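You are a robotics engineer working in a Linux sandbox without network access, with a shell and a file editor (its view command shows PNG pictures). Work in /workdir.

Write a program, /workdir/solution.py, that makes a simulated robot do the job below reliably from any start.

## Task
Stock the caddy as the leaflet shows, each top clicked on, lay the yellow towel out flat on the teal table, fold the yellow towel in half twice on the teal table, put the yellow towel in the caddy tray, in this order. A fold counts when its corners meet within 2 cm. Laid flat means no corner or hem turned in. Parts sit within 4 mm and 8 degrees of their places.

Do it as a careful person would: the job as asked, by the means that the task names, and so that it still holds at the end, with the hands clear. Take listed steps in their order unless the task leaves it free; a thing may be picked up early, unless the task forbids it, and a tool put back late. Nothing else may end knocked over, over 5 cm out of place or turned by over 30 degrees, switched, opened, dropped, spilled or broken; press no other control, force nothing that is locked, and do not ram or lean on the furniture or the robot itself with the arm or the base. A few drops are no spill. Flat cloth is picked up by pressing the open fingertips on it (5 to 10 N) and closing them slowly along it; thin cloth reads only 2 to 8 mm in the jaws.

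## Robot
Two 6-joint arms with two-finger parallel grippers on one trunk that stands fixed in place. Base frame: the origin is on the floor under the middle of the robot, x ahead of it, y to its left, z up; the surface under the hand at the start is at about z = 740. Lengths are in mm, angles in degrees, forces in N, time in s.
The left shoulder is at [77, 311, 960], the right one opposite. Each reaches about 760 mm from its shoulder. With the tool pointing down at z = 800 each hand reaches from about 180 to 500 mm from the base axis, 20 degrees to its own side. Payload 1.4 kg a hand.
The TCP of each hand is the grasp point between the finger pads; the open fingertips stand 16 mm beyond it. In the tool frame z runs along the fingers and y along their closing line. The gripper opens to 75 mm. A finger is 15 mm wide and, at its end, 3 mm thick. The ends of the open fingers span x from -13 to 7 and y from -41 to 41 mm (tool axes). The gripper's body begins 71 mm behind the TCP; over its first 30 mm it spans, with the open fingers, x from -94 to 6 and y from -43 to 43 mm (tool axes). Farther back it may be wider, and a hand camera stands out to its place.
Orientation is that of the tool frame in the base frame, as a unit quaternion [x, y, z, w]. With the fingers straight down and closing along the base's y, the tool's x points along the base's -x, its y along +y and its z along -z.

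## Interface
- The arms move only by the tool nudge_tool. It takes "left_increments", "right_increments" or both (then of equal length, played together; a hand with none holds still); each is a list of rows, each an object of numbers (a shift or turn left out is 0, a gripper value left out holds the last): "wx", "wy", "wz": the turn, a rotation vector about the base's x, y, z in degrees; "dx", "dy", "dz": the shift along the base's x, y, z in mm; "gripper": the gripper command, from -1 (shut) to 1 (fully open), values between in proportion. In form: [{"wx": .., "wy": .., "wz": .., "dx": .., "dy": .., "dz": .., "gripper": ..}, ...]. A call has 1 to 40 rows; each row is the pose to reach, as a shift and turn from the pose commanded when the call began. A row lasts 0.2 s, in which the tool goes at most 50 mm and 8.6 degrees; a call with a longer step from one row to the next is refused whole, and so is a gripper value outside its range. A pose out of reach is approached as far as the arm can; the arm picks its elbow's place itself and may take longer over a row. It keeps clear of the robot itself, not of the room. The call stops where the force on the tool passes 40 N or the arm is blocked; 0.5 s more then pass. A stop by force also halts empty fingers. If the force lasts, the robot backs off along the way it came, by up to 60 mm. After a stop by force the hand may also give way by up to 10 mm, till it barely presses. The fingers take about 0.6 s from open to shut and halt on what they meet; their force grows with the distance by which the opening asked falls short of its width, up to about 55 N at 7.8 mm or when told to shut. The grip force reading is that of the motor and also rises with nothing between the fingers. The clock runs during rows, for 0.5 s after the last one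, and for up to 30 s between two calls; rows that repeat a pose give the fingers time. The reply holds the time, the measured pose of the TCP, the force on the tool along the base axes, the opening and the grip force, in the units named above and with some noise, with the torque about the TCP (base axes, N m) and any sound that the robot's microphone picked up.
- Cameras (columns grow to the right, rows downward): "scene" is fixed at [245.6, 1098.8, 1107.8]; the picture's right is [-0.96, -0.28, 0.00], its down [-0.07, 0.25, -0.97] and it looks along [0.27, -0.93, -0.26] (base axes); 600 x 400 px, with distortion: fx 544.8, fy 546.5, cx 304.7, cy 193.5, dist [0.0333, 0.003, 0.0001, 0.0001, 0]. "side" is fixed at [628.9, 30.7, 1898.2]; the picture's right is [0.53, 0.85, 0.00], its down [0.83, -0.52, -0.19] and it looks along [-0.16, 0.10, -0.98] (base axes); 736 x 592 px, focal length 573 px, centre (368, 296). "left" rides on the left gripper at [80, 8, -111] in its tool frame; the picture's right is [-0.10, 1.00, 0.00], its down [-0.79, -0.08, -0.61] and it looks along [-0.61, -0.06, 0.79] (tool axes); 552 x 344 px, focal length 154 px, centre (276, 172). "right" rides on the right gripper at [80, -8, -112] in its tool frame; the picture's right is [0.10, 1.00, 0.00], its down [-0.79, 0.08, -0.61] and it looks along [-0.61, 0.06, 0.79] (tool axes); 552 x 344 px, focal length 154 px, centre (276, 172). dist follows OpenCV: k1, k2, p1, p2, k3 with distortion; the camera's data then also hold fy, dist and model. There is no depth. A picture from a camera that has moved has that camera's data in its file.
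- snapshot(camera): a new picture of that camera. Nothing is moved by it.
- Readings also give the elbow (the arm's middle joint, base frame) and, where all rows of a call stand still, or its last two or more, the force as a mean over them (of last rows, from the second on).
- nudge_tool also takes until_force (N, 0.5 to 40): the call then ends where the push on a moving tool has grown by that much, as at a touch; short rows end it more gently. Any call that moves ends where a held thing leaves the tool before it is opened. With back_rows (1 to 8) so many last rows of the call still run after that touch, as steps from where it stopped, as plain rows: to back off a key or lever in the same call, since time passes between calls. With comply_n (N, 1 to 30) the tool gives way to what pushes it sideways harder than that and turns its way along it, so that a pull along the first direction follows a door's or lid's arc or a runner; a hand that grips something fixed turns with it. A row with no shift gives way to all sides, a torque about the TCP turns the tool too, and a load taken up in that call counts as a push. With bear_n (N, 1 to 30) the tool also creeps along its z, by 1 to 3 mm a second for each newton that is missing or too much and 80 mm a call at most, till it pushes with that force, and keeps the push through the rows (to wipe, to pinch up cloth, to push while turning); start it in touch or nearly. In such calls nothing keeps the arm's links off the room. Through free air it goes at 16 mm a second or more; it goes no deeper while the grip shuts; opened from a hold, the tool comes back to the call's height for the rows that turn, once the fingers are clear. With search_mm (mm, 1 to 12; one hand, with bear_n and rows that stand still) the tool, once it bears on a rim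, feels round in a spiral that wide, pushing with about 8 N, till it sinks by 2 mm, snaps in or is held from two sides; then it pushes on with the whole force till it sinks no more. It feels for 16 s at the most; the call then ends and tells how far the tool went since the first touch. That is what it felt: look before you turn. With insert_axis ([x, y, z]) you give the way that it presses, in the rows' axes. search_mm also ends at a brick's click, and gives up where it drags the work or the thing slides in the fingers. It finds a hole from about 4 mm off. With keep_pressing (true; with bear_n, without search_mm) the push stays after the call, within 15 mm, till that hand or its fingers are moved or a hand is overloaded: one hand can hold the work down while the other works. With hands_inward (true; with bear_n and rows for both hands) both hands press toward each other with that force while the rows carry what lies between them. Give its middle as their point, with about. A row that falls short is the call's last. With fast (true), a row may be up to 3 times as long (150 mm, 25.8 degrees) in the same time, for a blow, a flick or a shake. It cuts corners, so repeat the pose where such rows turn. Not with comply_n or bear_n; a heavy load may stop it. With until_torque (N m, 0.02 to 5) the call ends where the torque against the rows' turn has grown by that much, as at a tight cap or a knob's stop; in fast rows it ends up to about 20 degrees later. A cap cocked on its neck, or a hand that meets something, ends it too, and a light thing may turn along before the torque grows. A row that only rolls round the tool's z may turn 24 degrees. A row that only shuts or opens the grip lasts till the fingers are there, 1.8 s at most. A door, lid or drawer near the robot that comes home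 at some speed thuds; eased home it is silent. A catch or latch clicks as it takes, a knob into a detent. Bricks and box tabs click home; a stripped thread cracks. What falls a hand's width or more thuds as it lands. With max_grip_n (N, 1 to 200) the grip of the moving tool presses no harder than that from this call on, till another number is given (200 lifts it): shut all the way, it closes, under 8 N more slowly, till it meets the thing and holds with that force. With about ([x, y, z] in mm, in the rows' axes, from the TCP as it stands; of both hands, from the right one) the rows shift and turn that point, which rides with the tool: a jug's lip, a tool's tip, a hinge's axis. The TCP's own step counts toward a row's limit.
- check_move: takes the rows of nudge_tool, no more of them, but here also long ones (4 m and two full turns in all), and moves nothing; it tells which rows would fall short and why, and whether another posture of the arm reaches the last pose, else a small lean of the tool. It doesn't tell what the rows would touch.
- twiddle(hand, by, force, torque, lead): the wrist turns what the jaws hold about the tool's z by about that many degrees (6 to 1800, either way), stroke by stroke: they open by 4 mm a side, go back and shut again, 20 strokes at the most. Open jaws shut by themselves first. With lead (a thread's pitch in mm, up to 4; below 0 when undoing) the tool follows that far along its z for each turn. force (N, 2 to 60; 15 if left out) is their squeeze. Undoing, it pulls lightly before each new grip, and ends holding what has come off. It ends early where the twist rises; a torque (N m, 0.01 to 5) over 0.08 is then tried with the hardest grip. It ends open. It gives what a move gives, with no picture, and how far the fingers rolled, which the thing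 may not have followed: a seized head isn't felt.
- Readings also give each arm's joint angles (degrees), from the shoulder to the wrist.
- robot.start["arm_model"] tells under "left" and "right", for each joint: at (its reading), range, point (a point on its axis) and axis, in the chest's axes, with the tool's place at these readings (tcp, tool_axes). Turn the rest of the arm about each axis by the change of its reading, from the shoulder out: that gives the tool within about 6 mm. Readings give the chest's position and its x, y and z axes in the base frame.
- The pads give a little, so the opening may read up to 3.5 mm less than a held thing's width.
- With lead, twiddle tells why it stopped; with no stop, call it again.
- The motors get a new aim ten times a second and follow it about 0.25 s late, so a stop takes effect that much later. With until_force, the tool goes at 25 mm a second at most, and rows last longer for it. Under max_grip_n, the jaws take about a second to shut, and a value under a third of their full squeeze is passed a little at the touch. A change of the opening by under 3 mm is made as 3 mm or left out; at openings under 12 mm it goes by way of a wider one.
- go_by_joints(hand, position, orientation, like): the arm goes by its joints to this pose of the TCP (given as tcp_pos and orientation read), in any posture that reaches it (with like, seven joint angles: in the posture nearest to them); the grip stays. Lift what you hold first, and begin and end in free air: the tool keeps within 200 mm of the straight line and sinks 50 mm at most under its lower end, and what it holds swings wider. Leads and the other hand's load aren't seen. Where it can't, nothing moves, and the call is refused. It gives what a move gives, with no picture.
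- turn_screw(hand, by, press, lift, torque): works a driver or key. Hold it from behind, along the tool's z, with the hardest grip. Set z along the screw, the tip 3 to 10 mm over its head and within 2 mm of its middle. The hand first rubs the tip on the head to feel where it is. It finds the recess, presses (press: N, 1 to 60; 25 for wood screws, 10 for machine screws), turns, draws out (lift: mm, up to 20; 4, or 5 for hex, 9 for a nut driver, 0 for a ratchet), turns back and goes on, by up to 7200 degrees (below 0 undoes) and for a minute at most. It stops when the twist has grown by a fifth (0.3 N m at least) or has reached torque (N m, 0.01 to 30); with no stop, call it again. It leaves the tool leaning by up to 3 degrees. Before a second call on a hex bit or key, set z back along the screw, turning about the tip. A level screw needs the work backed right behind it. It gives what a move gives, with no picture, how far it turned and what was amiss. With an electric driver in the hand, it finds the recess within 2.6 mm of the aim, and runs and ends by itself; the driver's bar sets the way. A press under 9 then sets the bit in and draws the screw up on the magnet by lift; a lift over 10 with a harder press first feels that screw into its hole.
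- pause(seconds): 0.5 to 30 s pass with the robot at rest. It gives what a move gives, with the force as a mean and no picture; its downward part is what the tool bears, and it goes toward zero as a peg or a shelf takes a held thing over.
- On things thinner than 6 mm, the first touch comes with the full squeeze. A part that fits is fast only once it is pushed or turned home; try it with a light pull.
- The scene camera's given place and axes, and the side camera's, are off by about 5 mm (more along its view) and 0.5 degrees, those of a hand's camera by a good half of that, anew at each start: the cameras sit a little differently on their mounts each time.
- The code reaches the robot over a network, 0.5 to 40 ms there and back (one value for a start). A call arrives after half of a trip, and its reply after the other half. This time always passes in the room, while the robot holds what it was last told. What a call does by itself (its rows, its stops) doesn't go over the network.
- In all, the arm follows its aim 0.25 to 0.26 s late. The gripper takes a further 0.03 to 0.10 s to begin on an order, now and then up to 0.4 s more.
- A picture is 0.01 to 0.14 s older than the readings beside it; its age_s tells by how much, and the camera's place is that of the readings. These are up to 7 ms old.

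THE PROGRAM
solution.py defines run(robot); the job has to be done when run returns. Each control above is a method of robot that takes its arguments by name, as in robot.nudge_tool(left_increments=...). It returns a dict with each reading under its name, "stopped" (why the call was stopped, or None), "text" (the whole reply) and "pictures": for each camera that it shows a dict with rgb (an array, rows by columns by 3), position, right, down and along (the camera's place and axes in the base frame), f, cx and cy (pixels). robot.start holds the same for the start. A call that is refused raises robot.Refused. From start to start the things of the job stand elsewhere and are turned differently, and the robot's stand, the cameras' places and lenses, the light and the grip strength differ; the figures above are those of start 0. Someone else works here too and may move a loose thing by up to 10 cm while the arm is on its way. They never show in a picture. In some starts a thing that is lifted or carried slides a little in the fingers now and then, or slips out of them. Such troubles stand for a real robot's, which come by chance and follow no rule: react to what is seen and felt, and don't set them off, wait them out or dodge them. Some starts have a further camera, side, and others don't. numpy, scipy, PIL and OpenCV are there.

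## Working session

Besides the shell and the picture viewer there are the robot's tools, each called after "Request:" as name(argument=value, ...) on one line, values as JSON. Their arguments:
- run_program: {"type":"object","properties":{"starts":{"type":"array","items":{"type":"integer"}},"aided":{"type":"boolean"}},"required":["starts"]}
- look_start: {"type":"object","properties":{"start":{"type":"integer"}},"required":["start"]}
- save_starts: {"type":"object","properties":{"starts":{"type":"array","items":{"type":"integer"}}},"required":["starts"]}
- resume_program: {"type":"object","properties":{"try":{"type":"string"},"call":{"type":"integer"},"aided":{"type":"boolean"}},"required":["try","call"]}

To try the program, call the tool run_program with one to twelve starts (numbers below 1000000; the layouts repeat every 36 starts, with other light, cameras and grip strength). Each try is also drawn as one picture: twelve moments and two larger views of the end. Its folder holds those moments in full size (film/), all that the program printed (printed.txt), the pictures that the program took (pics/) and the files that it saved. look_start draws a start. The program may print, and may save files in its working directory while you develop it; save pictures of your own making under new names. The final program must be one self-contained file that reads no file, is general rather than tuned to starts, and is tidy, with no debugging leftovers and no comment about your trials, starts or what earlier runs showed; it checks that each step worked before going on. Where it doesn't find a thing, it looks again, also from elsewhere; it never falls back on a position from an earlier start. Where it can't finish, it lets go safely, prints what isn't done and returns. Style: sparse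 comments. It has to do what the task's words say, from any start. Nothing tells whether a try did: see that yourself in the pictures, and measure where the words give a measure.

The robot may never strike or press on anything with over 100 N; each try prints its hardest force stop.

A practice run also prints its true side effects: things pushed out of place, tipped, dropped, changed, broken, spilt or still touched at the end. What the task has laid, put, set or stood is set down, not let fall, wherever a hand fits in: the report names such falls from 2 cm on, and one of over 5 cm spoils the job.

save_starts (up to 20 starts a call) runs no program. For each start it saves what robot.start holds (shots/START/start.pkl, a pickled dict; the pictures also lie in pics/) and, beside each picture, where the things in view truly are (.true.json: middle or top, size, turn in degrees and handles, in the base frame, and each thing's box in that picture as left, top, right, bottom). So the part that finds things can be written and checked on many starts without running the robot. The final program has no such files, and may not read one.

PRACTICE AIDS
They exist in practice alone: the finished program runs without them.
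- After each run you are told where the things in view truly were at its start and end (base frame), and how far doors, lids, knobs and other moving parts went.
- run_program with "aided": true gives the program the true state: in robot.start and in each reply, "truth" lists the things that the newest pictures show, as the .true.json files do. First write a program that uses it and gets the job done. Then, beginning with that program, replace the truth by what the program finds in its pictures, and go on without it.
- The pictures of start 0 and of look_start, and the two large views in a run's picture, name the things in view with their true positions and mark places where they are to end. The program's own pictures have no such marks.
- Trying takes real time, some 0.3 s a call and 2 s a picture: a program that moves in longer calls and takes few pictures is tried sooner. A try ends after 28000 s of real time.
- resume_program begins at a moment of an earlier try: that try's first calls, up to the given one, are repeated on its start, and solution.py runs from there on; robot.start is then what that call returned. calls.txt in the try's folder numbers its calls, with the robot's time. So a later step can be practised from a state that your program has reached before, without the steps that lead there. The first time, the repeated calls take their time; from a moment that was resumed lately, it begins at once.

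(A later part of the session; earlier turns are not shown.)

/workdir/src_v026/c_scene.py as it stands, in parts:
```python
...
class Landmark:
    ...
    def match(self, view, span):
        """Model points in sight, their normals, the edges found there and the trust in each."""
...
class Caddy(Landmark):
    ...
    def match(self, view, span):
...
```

```bash
cd /workdir && for s in 0 1 2 3; do echo "=== $s"; grep -v -E "checkpoint|pair |course" runs/026_start$s/notes.txt | cut -c1-210 | tail -n +1 | awk 'f||/shape/{f=1;print}' | head -120; done | head -330
```

```text
=== 0
[313 464s 991r] shape (470 -259 2) (423 -413 24) (567 -332 21) (516 -116 3) open 0.36 top 65.00 area 0.35 SPREAD 311.22
[313 464s 991r] flat? [0. 0. 0. 0.] stray inf area 0.35 None
[316 468s 998r] agrees [0. 0.]
[316 468s 998r] agrees [0.  0.1]
[316 468s 999r] take left yaw -17 tilt 37 al 0.87 bite 36.00 [484.3 -97.1] moved [2.6 0.7] angle 93 true 3 at [ 29.  -19.8   3. ]
[316 468s 999r] take right yaw -10 tilt 0 al 0.97 bite 36.00 [ 422.9 -414. ] moved [ 5.3 -3.8] angle 105 true 1 at [-5.4  4.7 24. ]
[318 475s 1022r] shut [(5.9, array([2.8, 4.3, 3.4]), np.float64(9.2)), (4.3, array([-0.2, -7.3,  1.6]), np.float64(8.5))]
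[321 477s 1034r] taken [('left', 5.9, array([ 488., -128.,    9.])), ('right', 4.0, array([ 436., -386.,    9.]))] (470 -259 2) (421 -384 33) (567 -332 20) (512 -115 3)
[330 492s 1116r] stretch 421.75 412.06 [ 0.2 -2.   0.8] [-1.1  1.8 -0.8]
[333 492s 1121r] taut [('left', 5.9, array([314.,  71., 367.])), ('right', 4.0, array([ 310., -341.,  367.]))] (304 -138 148) (292 -337 385) (363 -121 229) (332 82 354)
[333 492s 1121r] lay -1 587.66 297.66
[337 502s 1167r] laid [('left', 4.6, array([308.,  57.,  11.])), ('right', 4.0, array([ 300., -341.,    7.]))] (501 -143 3) (286 -338 31) (498 -120 8) (318 73 16)
[344 512s 1199r] shape (488 -119 3) (274 -325 15) (486 -96 8) (286 130 7) open 0.48 top 24.00 area 0.48 SPREAD 455.16
[344 512s 1199r] flat? [318.4 303.8 436.1  37.4] stray 17.92 area 0.48 [ 76.8 128.4  37.9 131.2]
[347 517s 1207r] agrees [0. 0.]
[347 517s 1207r] agrees [0. 0.]
[347 517s 1207r] take left yaw -53 tilt 31 al 0.97 bite 36.00 [489. -94.] moved [-2.2 -0.1] angle 128 true 2 at [-1.  -2.1  8. ]
[347 517s 1207r] take right yaw -3 tilt 0 al 1.00 bite 36.00 [ 281.2 -335.2] moved [-1.8  1.8] angle 78 true 1 at [-5.7  8.2 15. ]
[349 524s 1244r] shut [(7.3, array([9.8, 3.9, 4.5]), np.float64(9.7)), (4.6, array([ 0.3, -6.2,  2.6]), np.float64(10.1))]
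[352 525s 1258r] taken [('left', 3.3, array([ 460., -115.,   11.])), ('right', 2.6, array([ 280., -299.,   13.]))] (472 -130 2) (272 -298 23) (459 -112 22) (295 125 11)
[356 534s 1302r] stretch 311.51 294.99 [ 1.1 -2.6  3.1] [0.9 3.6 2.4]
[359 534s 1306r] taut [('left', 2.6, array([314.,  67., 367.])), ('right', 2.3, array([ 313., -228.,  368.]))] (329 -214 54) (307 -228 376) (313 68 380) (287 109 81)
[359 534s 1306r] lay 1 215 580.66
[364 544s 1357r] laid [('left', 2.6, array([577.,  61.,   6.])), ('right', 2.3, array([ 579., -226.,    8.]))] (276 -252 3) (574 -226 18) (575 61 18) (259 76 4)
[368 550s 1377r] shape (276 -252 3) (597 -235 12) (582 89 7) (260 76 4) open 1.00 top 12.00 area 0.99 SPREAD 458.57
[368 550s 1377r] flat? [331.5 327.  331.8 333.3] stray 6.13 area 0.99 [98.7 92.8 86.6 90. ]
[368 550s 1378r] fold plans [22, 48]
[373 558s 1391r] agrees [0. 0.]
[373 558s 1391r] agrees [0. 0.]
[373 558s 1391r] take left yaw -15 tilt 25 al 0.87 bite 29.00 [589.   88.6] moved [-1.6 -0.8] angle 85 true 2 at [-5.6  1.1  7. ]
[373 558s 1391r] take right yaw 20 tilt 18 al 0.87 bite 29.00 [ 605.1 -238.1] moved [-2.3  1.2] angle 93 true 1 at [-5.9  1.7 12. ]
[375 565s 1410r] shut [(4.3, array([2.5, 3.5, 1. ]), np.float64(8.4)), (3.0, array([ 2.8, -4.7,  0.8]), np.float64(7.5))]
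[379 569s 1425r] taken [('left', 3.3, array([577.,  65.,   8.])), ('right', 2.6, array([ 586., -216.,    8.]))] (276 -252 3) (584 -217 20) (576 67 14) (260 76 4)
[379 569s 1425r] arch left twist -148.77 0.50 24 end [262.4  59.4]
[379 569s 1425r] arch right twist 142.34 1 0 end [ 279.3 -223.8]
[383 576s 1458r] over [('left', 2.0, array([269.,  54.,  13.])), ('right', 2.6, array([ 287., -219.,   11.]))] (275 -252 3) (290 -223 24) (268 54 19) (256 71 3)
[387 584s 1473r] shape (266 -254 3) (264 -253 18) (246 63 4) (258 72 3) open 0.50 top 24.00 area 0.51 SPREAD 326.10
[387 584s 1473r] flat? [167.1 332.1 167.  331.7] stray 5.98 area 0.51 [97.8 91.9 90.7 97. ]
[387 584s 1473r] folded? 1 [167.1 332.1 167.  331.7] 5.98
[390 590s 1482r] agrees [0. 0.]
[390 590s 1482r] take right yaw 1 tilt 10 al 1.00 bite 44 [ 322.  -256.2] moved [0.2 1. ] angle 177 true 0 at [-56.4   1.    3. ]
[392 597s 1504r] shut [(7.9, array([ 1.1, -2.7,  3.4]), np.float64(10.6))]
[394 599s 1514r] taken [('right', 7.6, array([ 319., -212.,   12.]))] (279 -247 8) (273 -249 17) (246 62 4) (259 71 3)
[398 611s 1588r] relocated [[ -9.2 -15.8]
 [ -5.5  14.7]] ['true 2 at [4.8 5.9 4. ]', 'true 3 at [-153.8  -19.2    3. ]']
[399 611s 1590r] drawn [('right', 7.6, array([ 359., -425.,   11.]))] (320 -463 7) (314 -464 16) (254 -154 4) (266 -144 3)
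[399 611s 1590r] bends [118, 125, 124, 123, 118, 106, 104] 18.65 bite 45.08 goal [ 309.3 -143.6] end [ 314.4 -172.7] swing 5.28 twist 4.76
[402 617s 1624r] over [('right', 7.6, array([ 313., -176.,   17.]))] (268 -202 38) (257 -188 43) (253 -147 4) (264 -137 3)
[409 630s 1657r] shape (250 -157 21) (245 -147 13) (254 -142 3) (264 -134 3) open 0.27 top 40.00 area 0.27 SPREAD 26.93
[409 630s 1657r] flat? [168.9 159.9 188.8 169. ] stray 6.61 area 0.27 [91.4 91.2 97.  73.9]
[409 630s 1657r] folded? 1 [168.9 159.9 188.8 169. ] 6.61
[409 630s 1657r] folded? 2 [168.9 159.9 188.8 169. ] 6.61
[412 639s 1672r] agrees [0.  1.6]
[412 639s 1672r] take left yaw -157 tilt 22 al 0.97 bite 50 [ 306.4 -130.6] moved [ 2.6 -0.7] angle 178 true 3 at [-45.1  -2.8   3. ]
[414 646s 1700r] shut [(10.9, array([ 1.8, -3.6,  4.7]), np.float64(3.0))]
[416 648s 1710r] taken [('left', 10.6, array([ 324., -181.,   13.]))] (256 -181 46) (266 -164 10) (277 -166 5) (293 -174 3)
[421 657s 1764r] carried [('left', 9.9, array([399., 253., 267.]))] (362 199 281) (348 235 261) (359 248 256) (371 259 259)
[421 657s 1764r] bends [97, 81, 71, 60, 0, 0, 0, 0, 0, 0, 0, 0] [163, 104, 76, 79, 69, 62, 34, 8]
[423 664s 1810r] in tray [('left', 8.9, array([419., 367.,  30.]))] (398 302 38) (381 343 62) (388 358 54) (408 377 56)
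[428 675s 1848r] end (346 433 36) (346 440 30) (357 443 29) (381 442 13) open 0.23 top 54.00 area 0.27 SPREAD 36.14
[428 675s 1848r] stowed? 149.88 [[-67.1  80.1]
 [-52.  104. ]]
[430 685s 1895r] shut [(8.6, array([ 6.3, 17.5, 15.8]), np.float64(18.7))]
[432 687s 1911r] taken [('left', 7.9, array([419., 340.,  21.]))] (366 422 32) (357 434 19) (361 443 18) (383 442 12)
[444 722s 2039r] shape (482 -16 3) (471 -58 26) (403 -71 3) (417 -85 3) open 0.21 top 56.00 area 0.20 SPREAD 96.26
[444 722s 2039r] flat? [0. 0. 0. 0.] stray inf area 0.20 None
[444 722s 2039r] folded? 1 [0. 0. 0. 0.] inf
[444 722s 2039r] folded? 2 [0. 0. 0. 0.] inf
[444 722s 2056r] drag right [398.  -70.9] [-88.2  72.7]
[447 747s 2089r] agrees [0. 0.]
[447 747s 2089r] take right yaw 60 tilt 0 al 0.97 bite 29.00 [398.  -70.9] moved [-0.5  0.3] angle 84 true 2 at [ 5.3 -0.6  3. ]
[449 754s 2109r] shut [(0.0, array([-4.6,  1.8,  3. ]), np.float64(8.8))]
[451 755s 2117r] taken [('right', 0.0, array([421., -81.,   9.]))] (482 -16 3) (470 -58 24) (403 -72 3) (417 -85 2)
[455 763s 2131r] shape (482 -16 3) (471 -57 25) (404 -76 3) (420 -89 3) open 0.20 top 55.00 area 0.21 SPREAD 98.41
[455 763s 2131r] flat? [225.3 147.8 157.4  84. ] stray 18.11 area 0.21 [119.9 101.1 106.   93.6]
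[455 763s 2150r] drag right [401.3 -76.7] [-90.2  71.5]
[458 787s 2177r] agrees [0. 0.]
[458 787s 2177r] take right yaw 63 tilt 0 al 0.97 bite 29.00 [401.3 -76.7] moved [-0.6  1.2] angle 91 true 2 at [ 3.1 -0.6  3. ]
[460 794s 2197r] shut [(2.0, array([-5.4,  1.3,  3.7]), np.float64(10.5))]
[462 796s 2204r] taken [('right', 1.7, array([425., -86.,   9.]))] (482 -16 3) (470 -58 24) (410 -80 4) (419 -89 2)
[467 806s 2221r] shape (482 -16 3) (470 -57 24) (401 -71 3) (413 -86 3) open 0.21 top 55.00 area 0.22 SPREAD 98.29
[467 806s 2221r] flat? [ 26.5 132.1 158.7 257.4] stray 76.52 area 0.22 [110.5 131.  109.4  92.3]
[467 806s 2235r] drag right [396.9 -69.9] [-91.   70.8]
[470 826s 2265r] agrees [0. 0.]
[470 826s 2265r] take right yaw 60 tilt 0 al 0.97 bite 29.00 [396.9 -69.9] moved [-0.4 -0.7] angle 91 true 2 at [ 4.3 -0.6  3. ]
[472 834s 2285r] shut [(4.0, array([-3.2,  2.8,  3.5]), np.float64(10.1))]
[474 835s 2293r] taken [('right', 2.3, array([421., -81.,   9.]))] (481 -15 3) (469 -58 22) (420 -79 14) (412 -87 2)
[484 856s 2336r] shape (410 33 3) (382 0 21) (307 9 8) (315 -11 3) open 0.21 top 55.00 area 0.21 SPREAD 105.76
[484 856s 2336r] flat? [226.  146.6 158.6  81.7] stray 25.30 area 0.21 [123.3 115.3 109.6  95.9]
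[488 876s 2376r] agrees [0. 0.]
[488 876s 2376r] agrees [0.  3.2]
[488 876s 2376r] take left yaw 40 tilt 0 al 0.97 bite 29.00 [303.6   9.8] moved [0.9 0.9] angle 94 true 2 at [ 2.3 -1.9  8. ]
[488 876s 2376r] take right yaw 98 tilt 37 al 0.87 bite 36.00 [549.1 -52.3] moved [-1.9  5.8] angle 113 true 0 at [-137.4   79.3    3. ]
[490 884s 2409r] shut [(3.3, array([-3.6,  2.4,  3.4]), np.float64(9.3)), (4.0, array([11.9,  2.8,  6.3]), np.float64(9.3))]
[493 885s 2421r] taken [('left', 3.3, array([323.,  -8.,  11.])), ('right', 4.0, array([520., -40.,  13.]))] (413 39 3) (385 4 19) (323 -8 26) (314 -10 3)
[494 887s 2430r] short ['w 5 (row 5: the arm would meet the other arm; short by 4.0 mm and 0.0 degrees)']
[495 888s 2434r] short ['w 1 (row 1: the arm would meet the other arm; short by 19.0 mm and 3.0 degrees)']
[496 889s 2437r] short ['w 1 (row 1: the arm would meet the other arm; short by 25.0 mm and 4.0 degrees)', 'ow 1 (row 1: the arm would meet the other arm; short by 18.0 mm and 3.0 degrees)']
[497 890s 2441r] short ['w 1 (row 1: the arm would meet the other arm; short by 31.0 mm and 6.0 degrees)', 'ow 1 (row 1: the arm would meet the other arm; short by 32.0 mm and 5.0 degrees)']
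[498 890s 2446r] short ['w 1 (row 1: the arm would meet the other arm; short by 25.0 mm and 5.0 degrees)', 'ow 1 (row 1: the arm would meet the other arm; short by 37.0 mm and 6.0 degrees)']
[498 890s 2446r] stopped: None
[501 890s 2449r] taut [('left', 3.3, array([319.,  -1.,  99.])), ('right', 3.6, array([488., -62., 102.]))] (420 14 3) (380 3 49) (319 -1 115) (291 1 5)
[501 890s 2449r] lay 1 215 580.66
[501 890s 2449r] ABANDON [('left', 3.3), ('right', 3.6)]
[502 891s 2453r] short ['w 1 (row 1: the arm would meet the other arm; short by 20.0 mm and 0.0 degrees)']
[503 892s 2461r] short ['w 1 (row 1: the arm would meet the other arm; short by 38.0 mm and 1.0 degrees)']
[504 893s 2467r] short ['w 1 (row 1: the arm would meet the other arm; short by 35.0 mm and 0.0 degrees)']
[505 893s 2474r] short ['w 1 (row 1: the arm would meet the other arm; short by 41.0 mm and 0.0 degrees)']
[506 894s 2483r] short ['w 1 (row 1: the arm would meet the other arm; short by 47.0 mm and 0.0 degrees)']
[506 894s 2483r] stopped: None
[507 895s 2495r] short ['w 1 (row 1: the arm would meet the other arm; short by 14.0 mm and 0.0 degrees)']
[508 896s 2500r] short ['w 1 (row 1: the arm would meet the other arm; short by 17.0 mm and 0.0 degrees)']
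[509 897s 2505r] short ['w 1 (row 1: the arm would meet the other arm; short by 42.0 mm and 0.0 degrees)']
[510 898s 2510r] short ['w 1 (row 1: the arm would meet the other arm; short by 36.0 mm and 0.0 degrees)']
[511 898s 2516r] short ['w 1 (row 1: the arm would meet the other arm; short by 36.0 mm and 0.0 degrees)']
[511 898s 2516r] stopped: None
[512 900s 2523r] short ['ow 2 (row 2: the arm would meet the other arm; short by 10.0 mm and 1.0 degrees)']
[513 900s 2527r] short ['ow 1 (row 1: the arm would meet the other arm; short by 36.0 mm and 3.0 degrees)']
[514 901s 2533r] short ['ow 1 (row 1: the arm would meet the other arm; short by 44.0 mm and 4.0 degrees)']
[515 902s 2538r] short ['ow 1 (row 1: the arm would meet the other arm; short by 44.0 mm and 4.0 degrees)']
=== 1
[161 209s 453r] shape (353 -293 3) (232 -403 15) (390 -388 43) (444 -207 4) open 0.29 top 66.00 area 0.29 SPREAD 288.72
[161 209s 453r] flat? [224.8 194.6 127.1 192.2] stray 24.63 area 0.29 [103.   97.4  78.8  83.5]
[164 217s 472r] agrees [0. 0.]
[164 217s 472r] agrees [0. 0.]
[164 217s 472r] take left yaw -36 tilt 37 al 0.97 bite 36.00 [ 432.5 -167.5] moved [ 2.9 -1.1] angle 87 true 3 at [  8.9 -38.7   4. ]
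[164 217s 472r] take right yaw -69 tilt 0 al 1.00 bite 36.00 [ 228.9 -407.7] moved [ 1.2 -2.8] angle 85 true 1 at [ 2.2  7.2 15. ]
[166 224s 502r] shut [(3.8, array([4.9, 3.5, 2.5]), np.float64(9.5)), (2.9, array([-5.3, -2.5,  2.2]), np.float64(10.3))]
[169 226s 514r] taken [('left', 3.8, array([ 421., -198.,   10.])), ('right', 2.9, array([ 263., -400.,   12.]))] (353 -294 3) (261 -401 18) (388 -391 38) (447 -206 5)
[178 242s 581r] stretch 424.90 413.56 [ 1.5 -1.7  1.7] [-1.3  2.6 -1.6]
[181 242s 586r] taut [('left', 3.7, array([303.,  76., 367.])), ('right', 2.7, array([ 298., -337.,  368.]))] (286 -126 160) (301 -340 377) (345 -109 211) (319 81 344)
[181 242s 586r] lay -1 575.00 285.00
[185 251s 633r] laid [('left', 3.6, array([295.,  64.,  10.])), ('right', 2.6, array([ 288., -335.,    6.]))] (472 -130 3) (287 -334 12) (479 -101 6) (306 85 9)
[192 265s 668r] shape (463 -105 3) (270 -319 3) (471 -75 5) (259 141 16) open 0.49 top 31.00 area 0.48 SPREAD 460.13
[192 265s 668r] flat? [ 36.9 322.6 304.8 442.8] stray 15.52 area 0.48 [121.5  87.9 114.9  45.5]
[196 272s 680r] agrees [0. 0.]
[196 272s 680r] agrees [0. 0.]
[196 272s 680r] take left yaw -61 tilt 18 al 0.97 bite 36.00 [471.4 -73.5] moved [ 0.5 -0.1] angle 111 true 2 at [-0.6 -1.7  5. ]
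[196 272s 680r] take right yaw -4 tilt 0 al 1.00 bite 36.00 [ 269.7 -325.3] moved [2.3 2. ] angle 82 true 1 at [-1.7  4.   3. ]
[198 279s 713r] shut [(4.4, array([5.3, 1.6, 3.1]), np.float64(10.2)), (4.4, array([-0.3, -4.2,  2.4]), np.float64(11.9))]
[201 281s 726r] taken [('left', 4.1, array([442., -86.,  13.])), ('right', 4.3, array([ 273., -289.,   12.]))] (466 -105 3) (274 -289 14) (442 -85 24) (259 139 17)
[204 288s 756r] stretch 300.30 291.03 [ 3.7 -3.1  4.5] [0.  1.9 1.3]
[207 288s 760r] taut [('left', 4.0, array([301.,  75., 366.])), ('right', 4.2, array([ 299., -216.,  368.]))] (299 -221 70) (304 -209 376) (300 76 377) (290 105 75)
[207 288s 760r] lay 1 215 568.00
[211 296s 800r] laid [('left', 3.9, array([567.,  72.,   6.])), ('right', 4.2, array([ 566., -212.,    7.]))] (266 -231 8) (571 -206 11) (565 73 16) (255 97 4)
[215 302s 815r] shape (266 -231 8) (588 -222 3) (581 100 6) (254 97 4) open 1.00 top 9.00 area 1.00 SPREAD 461.86
[215 302s 815r] flat? [327.5 327.1 335.1 335.5] stray 4.33 area 1.00 [90.4 97.  89.8 86.6]
[215 302s 816r] fold plans [20, 52]
[219 308s 826r] agrees [0. 0.]
[219 308s 826r] agrees [0. 0.]
[219 308s 827r] take left yaw -31 tilt 25 al 0.97 bite 29.00 [588.3 101.3] moved [-2.5 -1.8] angle 86 true 2 at [-4.5  0.2  6. ]
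[219 308s 827r] take right yaw 16 tilt 18 al 0.87 bite 29.00 [ 591.1 -225.8] moved [2.1 0.4] angle 93 true 1 at [-4.9  3.1  3. ]
[221 315s 846r] shut [(3.0, array([3.1, 2.6, 0.6]), np.float64(9.2)), (4.4, array([ 1.6, -4.1,  2.8]), np.float64(8.8))]
[224 317s 855r] taken [('left', 2.8, array([568.,  78.,   7.])), ('right', 3.9, array([ 580., -204.,    8.]))] (268 -230 8) (579 -205 6) (564 81 13) (259 98 4)
[224 317s 855r] arch left twist -119.73 0.75 0 end [261.7  81.3]
< truncated lines 158-175 >
...would meet the robot's body; short by 9.0 mm and 0.0 degrees)"]
[250 368s 1044r] short ["ow 1 (row 1: the arm would meet the robot's body; short by 18.0 mm and 2.0 degrees)"]
[252 368s 1047r] over [('right', 6.4, array([ 300., -171.,   25.]))] (262 -200 43) (236 -149 30) (239 -150 10) (238 -148 3)
[259 381s 1079r] shape (239 -156 21) (229 -150 10) (239 -150 9) (238 -148 3) open 0.27 top 41.00 area 0.26 SPREAD 11.66
[259 381s 1079r] flat? [170.6 161.3 179.1 166.9] stray 4.63 area 0.26 [91.7 97.1 92.2 92.1]
[259 381s 1079r] folded? 1 [170.6 161.3 179.1 166.9] 4.63
[259 381s 1079r] folded? 2 [170.6 161.3 179.1 166.9] 4.63
[262 388s 1091r] agrees [0.  3.3]
[262 388s 1091r] take left yaw -153 tilt 22 al 0.97 bite 50 [ 293.1 -134.7] moved [-0.2  0.3] angle 178 true 2 at [-53.6 -16.    9. ]
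[264 396s 1128r] shut [(10.5, array([ 1.8, -1.8,  5.2]), np.float64(5.0))]
[266 397s 1140r] taken [('left', 10.4, array([ 311., -181.,   13.]))] (253 -180 52) (256 -167 8) (267 -170 9) (265 -167 3)
[271 407s 1206r] carried [('left', 9.7, array([303., 255., 270.]))] (261 216 287) (253 249 260) (265 253 260) (265 273 263)
[271 407s 1207r] bends [103, 87, 79, 69, 0, 0, 0, 0, 0, 0, 0, 0] [136, 104, 75, 78, 68, 61, 34, 8]
[272 414s 1261r] stopped: stopped in row 30 (left hand): the arm was blocked (forearm on something outside); the commanded pose is now the measured one
[273 414s 1263r] in tray [('left', 8.8, array([376., 353.,  98.]))] (334 321 82) (330 367 96) (344 368 100) (344 379 118)
[278 426s 1312r] end (354 477 32) (382 486 17) (423 444 40) (417 473 32) open 0.26 top 70.00 area 0.26 SPREAD 76.49
[278 426s 1312r] stowed? 164.18 [[-16. 173.]
 [-55. 128.]]
[280 435s 1355r] shut [(6.2, array([ 4.4, 16.2, 14.7]), np.float64(24.7))]
[282 437s 1376r] taken [('left', 4.1, array([360., 353.,  19.]))] (337 444 49) (363 471 27) (421 440 40) (414 469 33)
[288 461s 1482r] shape (492 -79 19) (453 -27 3) (317 -145 3) (372 58 3) open 0.37 top 37.00 area 0.36 SPREAD 210.32
[288 461s 1482r] flat? [314.6  58.5 226.2 227.1] stray 37.02 area 0.36 [ 87.  105.7 115.9  93.7]
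[288 461s 1482r] folded? 1 [314.6  58.5 226.2 227.1] 37.02
[288 461s 1482r] folded? 2 [314.6  58.5 226.2 227.1] 37.02
[292 474s 1503r] agrees [ 0.  11.6]
[292 474s 1503r] agrees [0. 0.]
[292 474s 1503r] take left yaw -59 tilt 43 al 0.71 bite 36.00 [606.4 -60.3] moved [-2.7 -8.3] angle 106 true 0 at [-111.4  -10.7   19. ]
[292 474s 1503r] take right yaw -18 tilt 0 al 1.00 bite 36.00 [ 307.6 -158.8] moved [ 8.3 -5.5] angle 83 true 2 at [ 1.4 18.9  3. ]
[294 481s 1540r] shut [(7.0, array([11.2,  0.4,  2.7]), np.float64(6.9)), (3.6, array([-1.3, -3.4,  5.1]), np.float64(10.5))]
[297 483s 1558r] taken [('left', 6.9, array([576., -75.,  11.])), ('right', 3.6, array([ 326., -131.,   11.]))] (493 -78 19) (452 -27 3) (311 -129 8) (379 69 3)
[303 494s 1617r] stretch 341.07 326.73 [ 1.4 -2.   2.6] [0.6 2.4 0.4]
[306 494s 1621r] taut [('left', 4.7, array([300.,  74., 366.])), ('right', 3.1, array([ 301., -253.,  367.]))] (271 9 309) (293 -23 196) (302 -259 368) (259 -65 155)
[306 494s 1621r] lay 1 215 568.00
[310 503s 1665r] laid [('left', 4.6, array([565.,  65.,  10.])), ('right', 3.0, array([ 566., -249.,   11.]))] (495 8 17) (384 -36 3) (563 -258 11) (342 -72 3)
[320 520s 1705r] shape (493 7 17) (384 -36 3) (589 -264 3) (341 -72 3) open 0.49 top 34.00 area 0.49 SPREAD 313.64
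[320 520s 1705r] flat? [316.5 336.6  62.1 269.1] stray 19.16 area 0.49 [ 92.6  71.9 137.6  98.1]
[324 528s 1717r] agrees [0. 0.]
[324 528s 1717r] agrees [0. 0.]
[324 528s 1717r] take left yaw 35 tilt 0 al 0.50 bite 34.00 [337.5 -72.7] moved [ 1.  -0.4] angle 92 true 3 at [2.9 0.8 3. ]
[324 528s 1717r] take right yaw 22 tilt 18 al 0.97 bite 36.00 [ 586.  -268.7] moved [ 7.2 -4.9] angle 71 true 2 at [-3.9  9.3  3. ]
[326 536s 1738r] shut [(3.8, array([-5.6,  7.5,  1.3]), np.float64(8.6)), (4.6, array([ 5. , -6.9,  2.5]), np.float64(8.7))]
[329 537s 1748r] taken [('left', 3.4, array([361., -85.,   8.])), ('right', 4.3, array([ 578., -246.,    8.]))] (492 6 15) (382 -41 3) (578 -247 8) (361 -85 16)
[333 546s 1782r] stretch 329.73 317.02 [ 0.1 -2.1 -1.3] [ 0.4  2.1 -2.1]
[336 546s 1786r] taut [('left', 1.4, array([300.,  74., 367.])), ('right', 4.2, array([ 300., -243.,  367.]))] (294 70 61) (339 -239 68) (300 -242 368) (302 73 377)
[336 546s 1786r] lay -1 645.00 285.00
[340 557s 1832r] laid [('left', 1.2, array([286.,  69.,   5.])), ('right', 4.0, array([ 291., -243.,    4.]))] (610 49 4) (576 -274 13) (286 -239 4) (286 68 13)
[344 564s 1850r] shape (610 48 4) (574 -275 12) (252 -246 3) (287 77 8) open 1.00 top 12.00 area 0.99 SPREAD 463.25
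[344 564s 1850r] flat? [330.7 331.9 329.2 338.7] stray 6.05 area 0.99 [86.4 89.3 92.8 80.4]
[344 564s 1851r] fold plans [21, 48]
[348 571s 1860r] agrees [0. 0.]
[348 571s 1860r] agrees [0. 0.]
[348 571s 1860r] take left yaw -34 tilt 31 al 0.97 bite 29.00 [612.9  51.2] moved [-1.9 -3.9] angle 92 true 0 at [-0.7  0.4  4. ]
[348 571s 1860r] take right yaw 25 tilt 18 al 0.97 bite 29.00 [ 578.9 -279. ] moved [-1.   1.4] angle 91 true 1 at [-3.6  2.2 12. ]
[350 578s 1882r] shut [(3.3, array([4. , 2. , 0.7]), np.float64(9.2)), (3.8, array([ 3.6, -2.1,  2.3]), np.float64(8.7))]
[353 580s 1895r] taken [('left', 3.0, array([594.,  27.,   8.])), ('right', 3.4, array([ 562., -255.,    7.]))] (589 32 12) (563 -255 18) (253 -247 3) (288 77 8)
[353 580s 1895r] arch left twist -125.68 1 12 end [289.6  65.4]
[353 580s 1895r] arch right twist 117.32 0.75 0 end [ 260.6 -224.2]
[357 587s 1932r] over [('left', 2.9, array([294.,  59.,  10.])), ('right', 1.6, array([ 265., -221.,    8.]))] (303 67 19) (265 -220 19) (249 -245 3) (284 76 8)
[361 594s 1950r] shape (293 78 13) (253 -239 12) (251 -246 3) (285 77 6) open 0.51 top 17.00 area 0.51 SPREAD 326.71
[361 594s 1950r] flat? [163.1 334.9 172.6 333.8] stray 5.90 area 0.51 [ 83.2  90.8  88.2 101.1]
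[361 594s 1950r] folded? 1 [163.1 334.9 172.6 333.8] 5.90
[364 601s 1960r] agrees [0. 0.]
[364 601s 1960r] take right yaw -4 tilt 10 al 1.00 bite 44 [ 305.9 -259.3] moved [1.2 3.4] angle 178 true 1 at [-53.7  16.5  12. ]
[366 608s 1982r] shut [(6.9, array([ 1.7, -2.8,  2.8]), np.float64(10.7))]
[368 609s 1991r] taken [('right', 4.3, array([ 311., -212.,   13.]))] (292 75 13) (282 -185 48) (269 -201 41) (284 75 6)
[372 621s 2041r] relocated [[-38.2  29.1]
 [-34.7  -2. ]] ['true 0 at [-159.6  -22.7   12. ]', 'true 3 at [ 2.  -0.1  6. ]']
[373 621s 2043r] drawn [('right', 4.2, array([ 315., -424.,   11.]))] (233 -141 12) (283 -399 47) (271 -418 40) (226 -138 6)
[373 621s 2043r] bends [125, 129, 124, 120, 109, 93, 90] 25.14 bite 46.00 goal [ 320.2 -139.7] end [ 319.6 -169.7] swing 5.18 twist -3.18
=== 2
[203 289s 569r] shape (445 -417 2) (378 -528 24) (514 -500 30) (489 -281 3) open 0.34 top 65.00 area 0.33 SPREAD 270.80
[203 289s 569r] flat? [150.  255.9 177.9 123.5] stray 47.26 area 0.33 [133.4  28.6  86.7 111. ]
[203 289s 573r] drag right [ 463.7 -256.1] [-40.9 223.7]
[205 296s 580r] agrees [0. 0.]
[205 296s 580r] take right yaw 6 tilt 0 al 1.00 bite 29.00 [ 463.7 -256.1] moved [ 1.  -1.2] angle 89 true 3 at [ 24.8 -23.9   3. ]
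[207 302s 606r] shut [(4.8, array([1.1, 5.7, 2.9]), np.float64(9.0))]
[209 304s 615r] taken [('right', 4.8, array([ 466., -283.,    9.]))] (445 -417 2) (378 -528 24) (520 -499 28) (486 -280 3)
[214 315s 652r] shape (423 -335 3) (418 -464 3) (631 -217 3) (441 -47 4) open 0.68 top 40.00 area 0.66 SPREAD 417.63
[214 315s 652r] flat? [ 98.4 332.9 284.8 365.1] stray 42.77 area 0.66 [126.5  94.9  91.7  92. ]
[219 326s 668r] agrees [0. 0.]
[219 326s 668r] agrees [0. 0.]
[219 326s 668r] take left yaw 10 tilt 0 al 1.00 bite 36.00 [416.1 -30.8] moved [-0.9 -1.6] angle 92 true 3 at [ 26.3 -14.8   4. ]
[219 326s 668r] take right yaw 52 tilt 37 al 0.71 bite 34.00 [ 631.9 -216.6] moved [-0.4 -3.3] angle 94 true 2 at [-0.1  2.7  3. ]
[221 334s 697r] shut [(4.5, array([3.6, 0.6, 1.7]), np.float64(7.6)), (4.5, array([4. , 0.3, 0.4]), np.float64(7.1))]
[225 337s 718r] taken [('left', 4.2, array([425., -70.,  18.])), ('right', 4.2, array([ 601., -207.,    7.]))] (423 -332 3) (420 -461 3) (607 -202 9) (442 -56 14)
[228 345s 757r] stretch 268.48 250.44 [-0.4 -0.7 -2.2] [-1.1  2.9 -1.5]
[231 345s 761r] taut [('left', 4.2, array([298., -77., 368.])), ('right', 4.2, array([ 299., -327.,  365.]))] (325 -56 65) (251 -353 77) (305 -325 365) (320 -97 383)
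[231 345s 761r] lay 1 215 568.00
[236 356s 813r] laid [('left', 4.2, array([562., -85.,   9.])), ('right', 4.2, array([ 568., -319.,    6.]))] (272 -12 5) (254 -339 4) (574 -317 5) (586 -74 11)
[241 365s 832r] shape (272 -12 5) (253 -339 4) (578 -341 3) (592 -30 3) open 0.98 top 16.00 area 0.97 SPREAD 458.70
[241 365s 832r] flat? [330.4 316.4 321.7 335.4] stray 11.70 area 0.97 [ 91.4  89.7 100.9  86.2]
[241 365s 833r] fold plans [31, 62]
[245 371s 842r] agrees [0. 0.]
[245 371s 842r] agrees [0. 0.]
[245 371s 842r] take left yaw -11 tilt 37 al 0.87 bite 36.00 [591.6 -29.4] moved [-0.1 -1.8] angle 102 true 3 at [0.9 1.  3. ]
[245 371s 842r] take right yaw 16 tilt 18 al 0.87 bite 29.00 [ 581.5 -345.6] moved [-0.6  1.8] angle 89 true 2 at [-2.4  2.6  3. ]
[247 378s 863r] shut [(4.8, array([ 2.5,  8.5, -2.6]), np.float64(8.6)), (3.8, array([ 2.4, -6.9,  0.6]), np.float64(8.7))]
[251 382s 877r] taken [('left', 4.8, array([581., -61.,  12.])), ('right', 3.2, array([ 566., -322.,    6.]))] (272 -12 5) (253 -339 4) (566 -323 7) (572 -54 21)
[251 382s 878r] arch left twist -167.45 0.50 24 end [270.5 -34.8]
[251 382s 878r] UNREACHED right [ 257.6 -311.6] 10
[251 382s 878r] arch right twist 143.36 1 12 end [ 257.6 -311.6]
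[255 389s 919r] over [('left', 4.2, array([274., -40.,  10.])), ('right', 1.0, array([ 266., -310.,   10.]))] (269 -14 3) (246 -338 3) (269 -317 10) (273 -37 20)
[259 396s 937r] shape (268 -14 3) (233 -338 3) (222 -327 9) (263 -16 15) open 0.51 top 17.00 area 0.51 SPREAD 325.88
[259 396s 937r] flat? [173.2 332.  171.7 330.3] stray 7.83 area 0.51 [94.  92.  90.3 94.7]
[259 396s 937r] folded? 1 [173.2 332.  171.7 330.3] 7.83
[262 404s 946r] agrees [0. 0.]
[262 404s 947r] take right yaw -5 tilt 0 al 1.00 bite 44 [ 281.2 -347.2] moved [1.7 4. ] angle 177 true 1 at [-49.4   5.    3. ]
[264 410s 970r] shut [(7.7, array([ 3.4, -0.7,  4.2]), np.float64(8.6))]
[266 412s 981r] taken [('right', 7.7, array([ 287., -299.,   13.]))] (268 -15 3) (254 -330 16) (235 -319 35) (263 -16 15)
[270 422s 1041r] relocated [[-16.3  18.1]
 [-16.5   0.9]] ['true 0 at [-164.2    1.4    3. ]', 'true 3 at [ 2.1  1.3 15. ]']
[271 422s 1042r] drawn [('right', 7.7, array([ 288., -419.,   12.]))] (238 -130 3) (257 -450 13) (238 -441 35) (233 -132 15)
[271 422s 1042r] bends [121, 123, 118, 114, 103, 87, 83] 25.73 bite 39.57 goal [ 292.  -131.6] end [ 291.7 -158.4] swing 3.02 twist 2.93
[274 428s 1080r] over [('right', 7.4, array([ 291., -159.,   14.]))] (239 -122 3) (257 -165 48) (235 -144 42) (234 -124 14)
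[275 432s 1095r] route room -1 0
=== 3
[188 234s 501r] shape (333 -256 2) (283 -397 3) (426 -332 13) (364 -108 3) open 0.35 top 68.00 area 0.34 SPREAD 300.14
[188 234s 501r] flat? [163.3 258.1 181.  155. ] stray 58.48 area 0.34 [ 93.2  46.1  93.7 110.1]
[192 241s 513r] agrees [0. 0.]
[192 241s 513r] agrees [0.  0.5]
[192 241s 513r] take left yaw 42 tilt 0 al 0.87 bite 36.00 [338.8 -90.8] moved [0.2 3.6] angle 86 true 3 at [ 25.3 -20.4   3. ]
[192 241s 513r] take right yaw -46 tilt 0 al 0.97 bite 36.00 [ 281.  -400.7] moved [-0.3  1.4] angle 92 true 1 at [2.7 2.8 3. ]
[194 248s 541r] shut [(8.4, array([-4.5,  3.2,  3.4]), np.float64(9.7)), (4.8, array([-6. , -4. ,  0.6]), np.float64(8.6))]
[198 252s 562r] taken [('left', 8.1, array([ 353., -117.,   10.])), ('right', 4.6, array([ 301., -375.,   11.]))] (333 -256 2) (302 -379 13) (428 -331 11) (368 -112 3)
[208 268s 638r] stretch 439.43 431.31 [ 0.7 -0.4 -0.2] [ 0.5  1.3 -0.1]
[211 268s 642r] taut [('left', 7.9, array([299.,  68., 366.])), ('right', 4.6, array([ 298., -363.,  368.]))] (278 -152 148) (304 -367 374) (323 -132 205) (311 68 351)
[211 268s 642r] lay -1 575.00 285.00
[215 277s 686r] laid [('left', 8.1, array([292.,  61.,   9.])), ('right', 4.6, array([ 285., -362.,    5.]))] (480 -157 3) (287 -364 7) (474 -127 7) (307 70 6)
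[225 295s 726r] shape (476 -136 3) (266 -344 3) (469 -105 7) (271 111 12) open 0.49 top 29.00 area 0.48 SPREAD 455.03
[225 295s 726r] flat? [293.7  43.2 286.4 457. ] stray 18.01 area 0.48 [ 74.5 119.1 137.8  48.7]
[229 304s 741r] agrees [0. 0.]
[229 304s 741r] agrees [0. 0.]
[229 304s 741r] take left yaw -75 tilt 37 al 0.87 bite 36.00 [ 475.2 -141. ] moved [-1.1 -1.8] angle 118 true 0 at [2.2 7.2 3. ]
[229 304s 741r] take right yaw -52 tilt 0 al 0.71 bite 36.00 [ 264. -345.] moved [ 1.4 -0. ] angle 73 true 1 at [1.  1.5 3. ]
[231 311s 767r] shut [(4.0, array([ 8.5, -0.6,  1.5]), np.float64(7.0)), (5.3, array([-5. , -2. ,  0.4]), np.float64(11.6))]
[234 312s 779r] taken [('left', 3.5, array([ 439., -142.,    8.])), ('right', 4.6, array([ 281., -318.,   10.]))] (441 -138 6) (285 -325 14) (466 -113 10) (271 107 12)
[237 320s 812r] stretch 272.91 262.53 [ 0.5 -3.2  0.2] [-0.3  1.  -1. ]
[240 320s 816r] taut [('left', 3.3, array([298.,  56., 364.])), ('right', 4.6, array([ 301., -207.,  367.]))] (294 56 362) (313 -210 374) (322 -228 106) (238 65 54)
[240 320s 816r] lay 1 215 568.00
[244 328s 856r] laid [('left', 3.3, array([565.,  52.,   7.])), ('right', 4.6, array([ 565., -205.,    8.]))] (561 53 6) (578 -208 15) (298 -253 3) (248 70 4)
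[251 341s 883r] shape (577 75 3) (583 -216 7) (300 -253 3) (248 70 4) open 0.88 top 29.00 area 0.89 SPREAD 440.48
[251 341s 883r] flat? [304.  287.6 337.3 331.8] stray 24.77 area 0.89 [94.  86.6 90.1 88.6]
[254 350s 902r] agrees [0. 0.]
[254 350s 902r] agrees [0. 0.]
[254 350s 902r] take left yaw 46 tilt 0 al 1.00 bite 29.00 [244.5  73. ] moved [ 1.7 -1.1] angle 89 true 3 at [ 2.1 -1.5  4. ]
[254 350s 902r] take right yaw -16 tilt 0 al 0.97 bite 29.00 [ 296.4 -254.7] moved [ 3.4 -1.1] angle 93 true 2 at [0.5 3.2 3. ]
[256 357s 924r] shut [(4.0, array([-2.7,  0.9,  2.2]), np.float64(14.8)), (3.1, array([-4. , -5.1,  1.1]), np.float64(8.1))]
[259 359s 935r] taken [('left', 3.7, array([265.,  52.,   9.])), ('right', 3.1, array([ 307., -231.,   12.]))] (576 75 3) (582 -221 13) (308 -232 17) (264 53 12)
[262 366s 960r] stretch 324.35 309.67 [-0.5 -1.6 -2. ] [ 0.2  2.2 -0.9]
[265 366s 964r] taut [('left', 3.7, array([301.,  65., 366.])), ('right', 2.9, array([ 297., -245.,  370.]))] (336 65 59) (334 -257 65) (300 -247 378) (300 65 369)
[265 366s 964r] lay -1 645.00 285.00
[269 376s 1019r] laid [('left', 2.2, array([293.,  58.,   7.])), ('right', 2.6, array([ 285., -244.,    8.]))] (607 70 3) (600 -256 10) (286 -244 15) (293 57 12)
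[276 392s 1053r] shape (601 72 3) (601 -255 10) (276 -253 7) (274 72 5) open 1.00 top 10.00 area 1.00 SPREAD 462.45
[276 392s 1053r] flat? [332.  333.6 334.6 331.9] stray 3.27 area 1.00 [91.7 84.1 90.5 86.4]
[276 392s 1055r] fold plans [22, 46]
[281 402s 1070r] agrees [0. 0.]
[281 402s 1070r] agrees [0. 0.]
```

```bash
cd /workdir && cat > brief.py <<'E'
import sys,re,glob
pat=re.compile(sys.argv[1]); W=int(sys.argv[2])
for d in sys.argv[3:]:
    lo=0;hi=10**9
    if ':' in d:
        d,r=d.split(':'); lo,hi=[int(x) if x else v for x,v in zip(r.split('-'),(0,10**9))]
    for run in sorted(glob.glob('runs/'+d),key=lambda s:(s.split('_')[0],int(s.split('start')[1]))):
        print('==',run[5:]); prev=None
        for l in open(run+'/notes.txt'):
            m=re.match(r'\[(\d+) \d+s \d+r\] (.*)',l)
            if not m: 
                if 'Error' in l or 'File' in l: print('   ',l.strip()[:W])
                continue
            n,t=int(m[1]),m[2]
            if not(lo<=n<=hi) or not pat.match(t): continue
            t=re.sub(r'array|np\.float64','',t); t=re.sub(r'\s+',' ',t).replace('[ ','[').replace('., ',' ').replace('.])',']').replace("'",'').replace('([','[')
            if t[:5]=='short' and prev=='short': continue
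            prev=t[:5]
            print(n,t[:W])
E
python3 brief.py 'shape|end|stopped|route|short|ABANDON|stowed|peel|drag' 130 026_start3:300- 026_start4 026_start5 026_start6 026_start12
```

```text
== 026_start3
319 shape (237 -160 21) (274 -145 17) (273 -158 24) (234 -157 5) open 0.29 top 30.00 area 0.28 SPREAD 41.76
319 peel 22
327 peel 16
342 shape (551 -47 11) (355 -81 3) (354 -74 3) (388 50 3) open 0.37 top 57.00 area 0.36 SPREAD 198.93
370 shape (587 -257 5) (278 -159 4) (388 5 8) (654 -1 5) open 0.80 top 30.00 area 0.79 SPREAD 407.85
392 shape (591 -190 4) (266 -183 12) (297 14 9) (586 133 13) open 0.91 top 26.00 area 0.92 SPREAD 449.73
418 shape (574 -149 5) (262 -215 16) (231 4 9) (498 168 5) open 0.92 top 28.00 area 0.90 SPREAD 449.87
444 shape (574 -262 10) (249 -254 13) (257 72 3) (583 62 10) open 1.00 top 13.00 area 1.01 SPREAD 460.48
459 short ["ow 4 (row 4: the arm would meet the robots body; short by 7.0 mm and 0.0 degrees)"]
466 shape (245 -244 11) (257 -255 8) (261 69 3) (260 74 14) open 0.51 top 23.00 area 0.51 SPREAD 329.01
== 026_start4
152 stopped: stopped in row 4 (left hand): the held thing left the tool; the commanded pose is now the measured one
215 shape (501 -253 3) (467 -412 3) (634 -327 3) (531 -104 3) open 0.39 top 64.00 area 0.38 SPREAD 314.58
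254 shape (532 -151 3) (316 -354 3) (537 -122 8) (333 102 14) open 0.50 top 26.00 area 0.49 SPREAD 456.32
279 shape (336 -279 7) (659 -259 3) (638 61 3) (313 48 3) open 1.00 top 10.00 area 0.99 SPREAD 462.56
297 shape (328 -282 5) (307 -275 9) (315 44 16) (317 46 3) open 0.51 top 25.00 area 0.53 SPREAD 328.18
319 shape (326 -136 22) (305 -133 16) (309 -131 11) (311 -131 3) open 0.27 top 39.00 area 0.26 SPREAD 21.21
338 end (406 415 29) (391 414 13) (396 422 11) (443 392 12) open 0.25 top 42.00 area 0.26 SPREAD 56.46
338 stowed? 160.63 [[-79. 83.]
== 026_start5
178 shape (443 -222 3) (425 -378 3) (545 -271 27) (433 -70 3) open 0.32 top 65.00 area 0.32 SPREAD 308.10
212 shape (481 -107 3) (261 -323 21) (465 -78 9) (266 135 8) open 0.50 top 30.00 area 0.49 SPREAD 458.03
235 shape (591 -228 3) (264 -234 3) (264 95 3) (586 94 3) open 1.00 top 9.00 area 0.99 SPREAD 459.64
246 stopped: stopped in row 19 (right hand): the held thing left the tool; the commanded pose is now the measured one
246 ABANDON [(left, 3.4), (right, 0.0)]
261 shape (397 -123 18) (269 -235 3) (264 93 3) (361 124 11) open 0.60 top 33.00 area 0.60 SPREAD 370.60
261 peel 9
274 shape (343 -78 3) (280 20 3) (573 -27 22) (376 39 26) open 0.31 top 45.00 area 0.30 SPREAD 296.75
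289 short [ow 15 (row 15: the arm would meet the other arm; short by 18.0 mm and 3.0 degrees)]
293 stopped: None
293 ABANDON [(left, 3.8), (right, 2.7)]
300 shape (359 -240 3) (411 -226 8) (320 28 9) (222 24 11) open 0.59 top 48.00 area 0.58 SPREAD 313.40
304 short ["w 7 (row 7: the arm would meet the robots body; short by 10.0 mm and 0.0 degrees)"]
324 shape (316 -242 3) (522 -304 4) (574 19 8) (251 61 11) open 0.91 top 19.00 area 0.90 SPREAD 454.61
349 shape (255 -255 3) (582 -242 10) (571 82 10) (245 72 6) open 1.00 top 10.00 area 1.00 SPREAD 461.98
365 shape (254 -254 3) (244 -247 8) (241 70 12) (247 70 6) open 0.50 top 23.00 area 0.50 SPREAD 324.26
384 shape (248 -174 47) (231 -133 22) (232 -137 9) (239 -137 4) open 0.26 top 47.00 area 0.26 SPREAD 44.38
397 stopped: stopped in row 29 (left hand): the arm was blocked (forearm on something outside); the commanded pose is now the measured
403 end (340 386 43) (320 461 46) (291 481 26) (304 426 17) open 0.21 top 91.00 area 0.26 SPREAD 106.89
403 stowed? 152.53 [[-61.5 131. ]
413 shape (542 -129 48) (428 -54 28) (412 -86 3) (424 -16 17) open 0.25 top 61.00 area 0.26 SPREAD 163.38
413 drag left [430.2 -10.4] [-109.7 56. ]
427 shape (432 -95 18) (312 22 27) (293 -14 3) (323 52 8) open 0.26 top 45.00 area 0.26 SPREAD 183.00
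== 026_start6
161 shape (377 -284 3) (306 -429 6) (458 -367 3) (426 -141 3) open 0.36 top 69.00 area 0.35 SPREAD 312.00
200 shape (461 -154 3) (270 -367 3) (475 -126 3) (264 89 18) open 0.50 top 31.00 area 0.49 SPREAD 456.04
223 shape (261 -278 3) (583 -272 3) (576 51 11) (252 51 3) open 1.00 top 11.00 area 1.00 SPREAD 462.48
245 shape (257 -273 3) (273 -265 23) (251 48 11) (253 51 3) open 0.51 top 23.00 area 0.51 SPREAD 324.02
264 shape (238 -145 23) (248 -130 8) (245 -140 8) (246 -137 3) open 0.27 top 40.00 area 0.26 SPREAD 18.03
282 end (278 341 51) (287 361 23) (288 345 21) (295 378 11) open 0.24 top 66.00 area 0.26 SPREAD 40.72
282 stowed? 156.89 [[-88. 74.]
== 026_start12
214 shape (388 -396 3) (280 -456 11) (384 -487 15) (496 -283 3) open 0.31 top 68.00 area 0.29 SPREAD 276.74
214 drag right [495.2 -254.1] [13.9 265.1]
228 shape (404 -269 3) (346 -382 3) (640 -242 3) (523 8 3) open 0.68 top 38.00 area 0.66 SPREAD 428.29
253 shape (264 38 7) (247 -289 3) (573 -294 10) (585 27 3) open 1.00 top 10.00 area 0.99 SPREAD 462.71
274 shape (260 34 6) (250 -284 3) (252 -277 15) (266 37 13) open 0.52 top 16.00 area 0.51 SPREAD 321.40
293 shape (246 -132 4) (242 -139 24) (247 -132 16) (253 -129 9) open 0.26 top 36.00 area 0.26 SPREAD 14.87
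311 end (297 319 11) (280 310 29) (288 320 21) (301 326 15) open 0.25 top 44.00 area 0.26 SPREAD 26.40
311 stowed? 163.16 [[-82. 89.]
```

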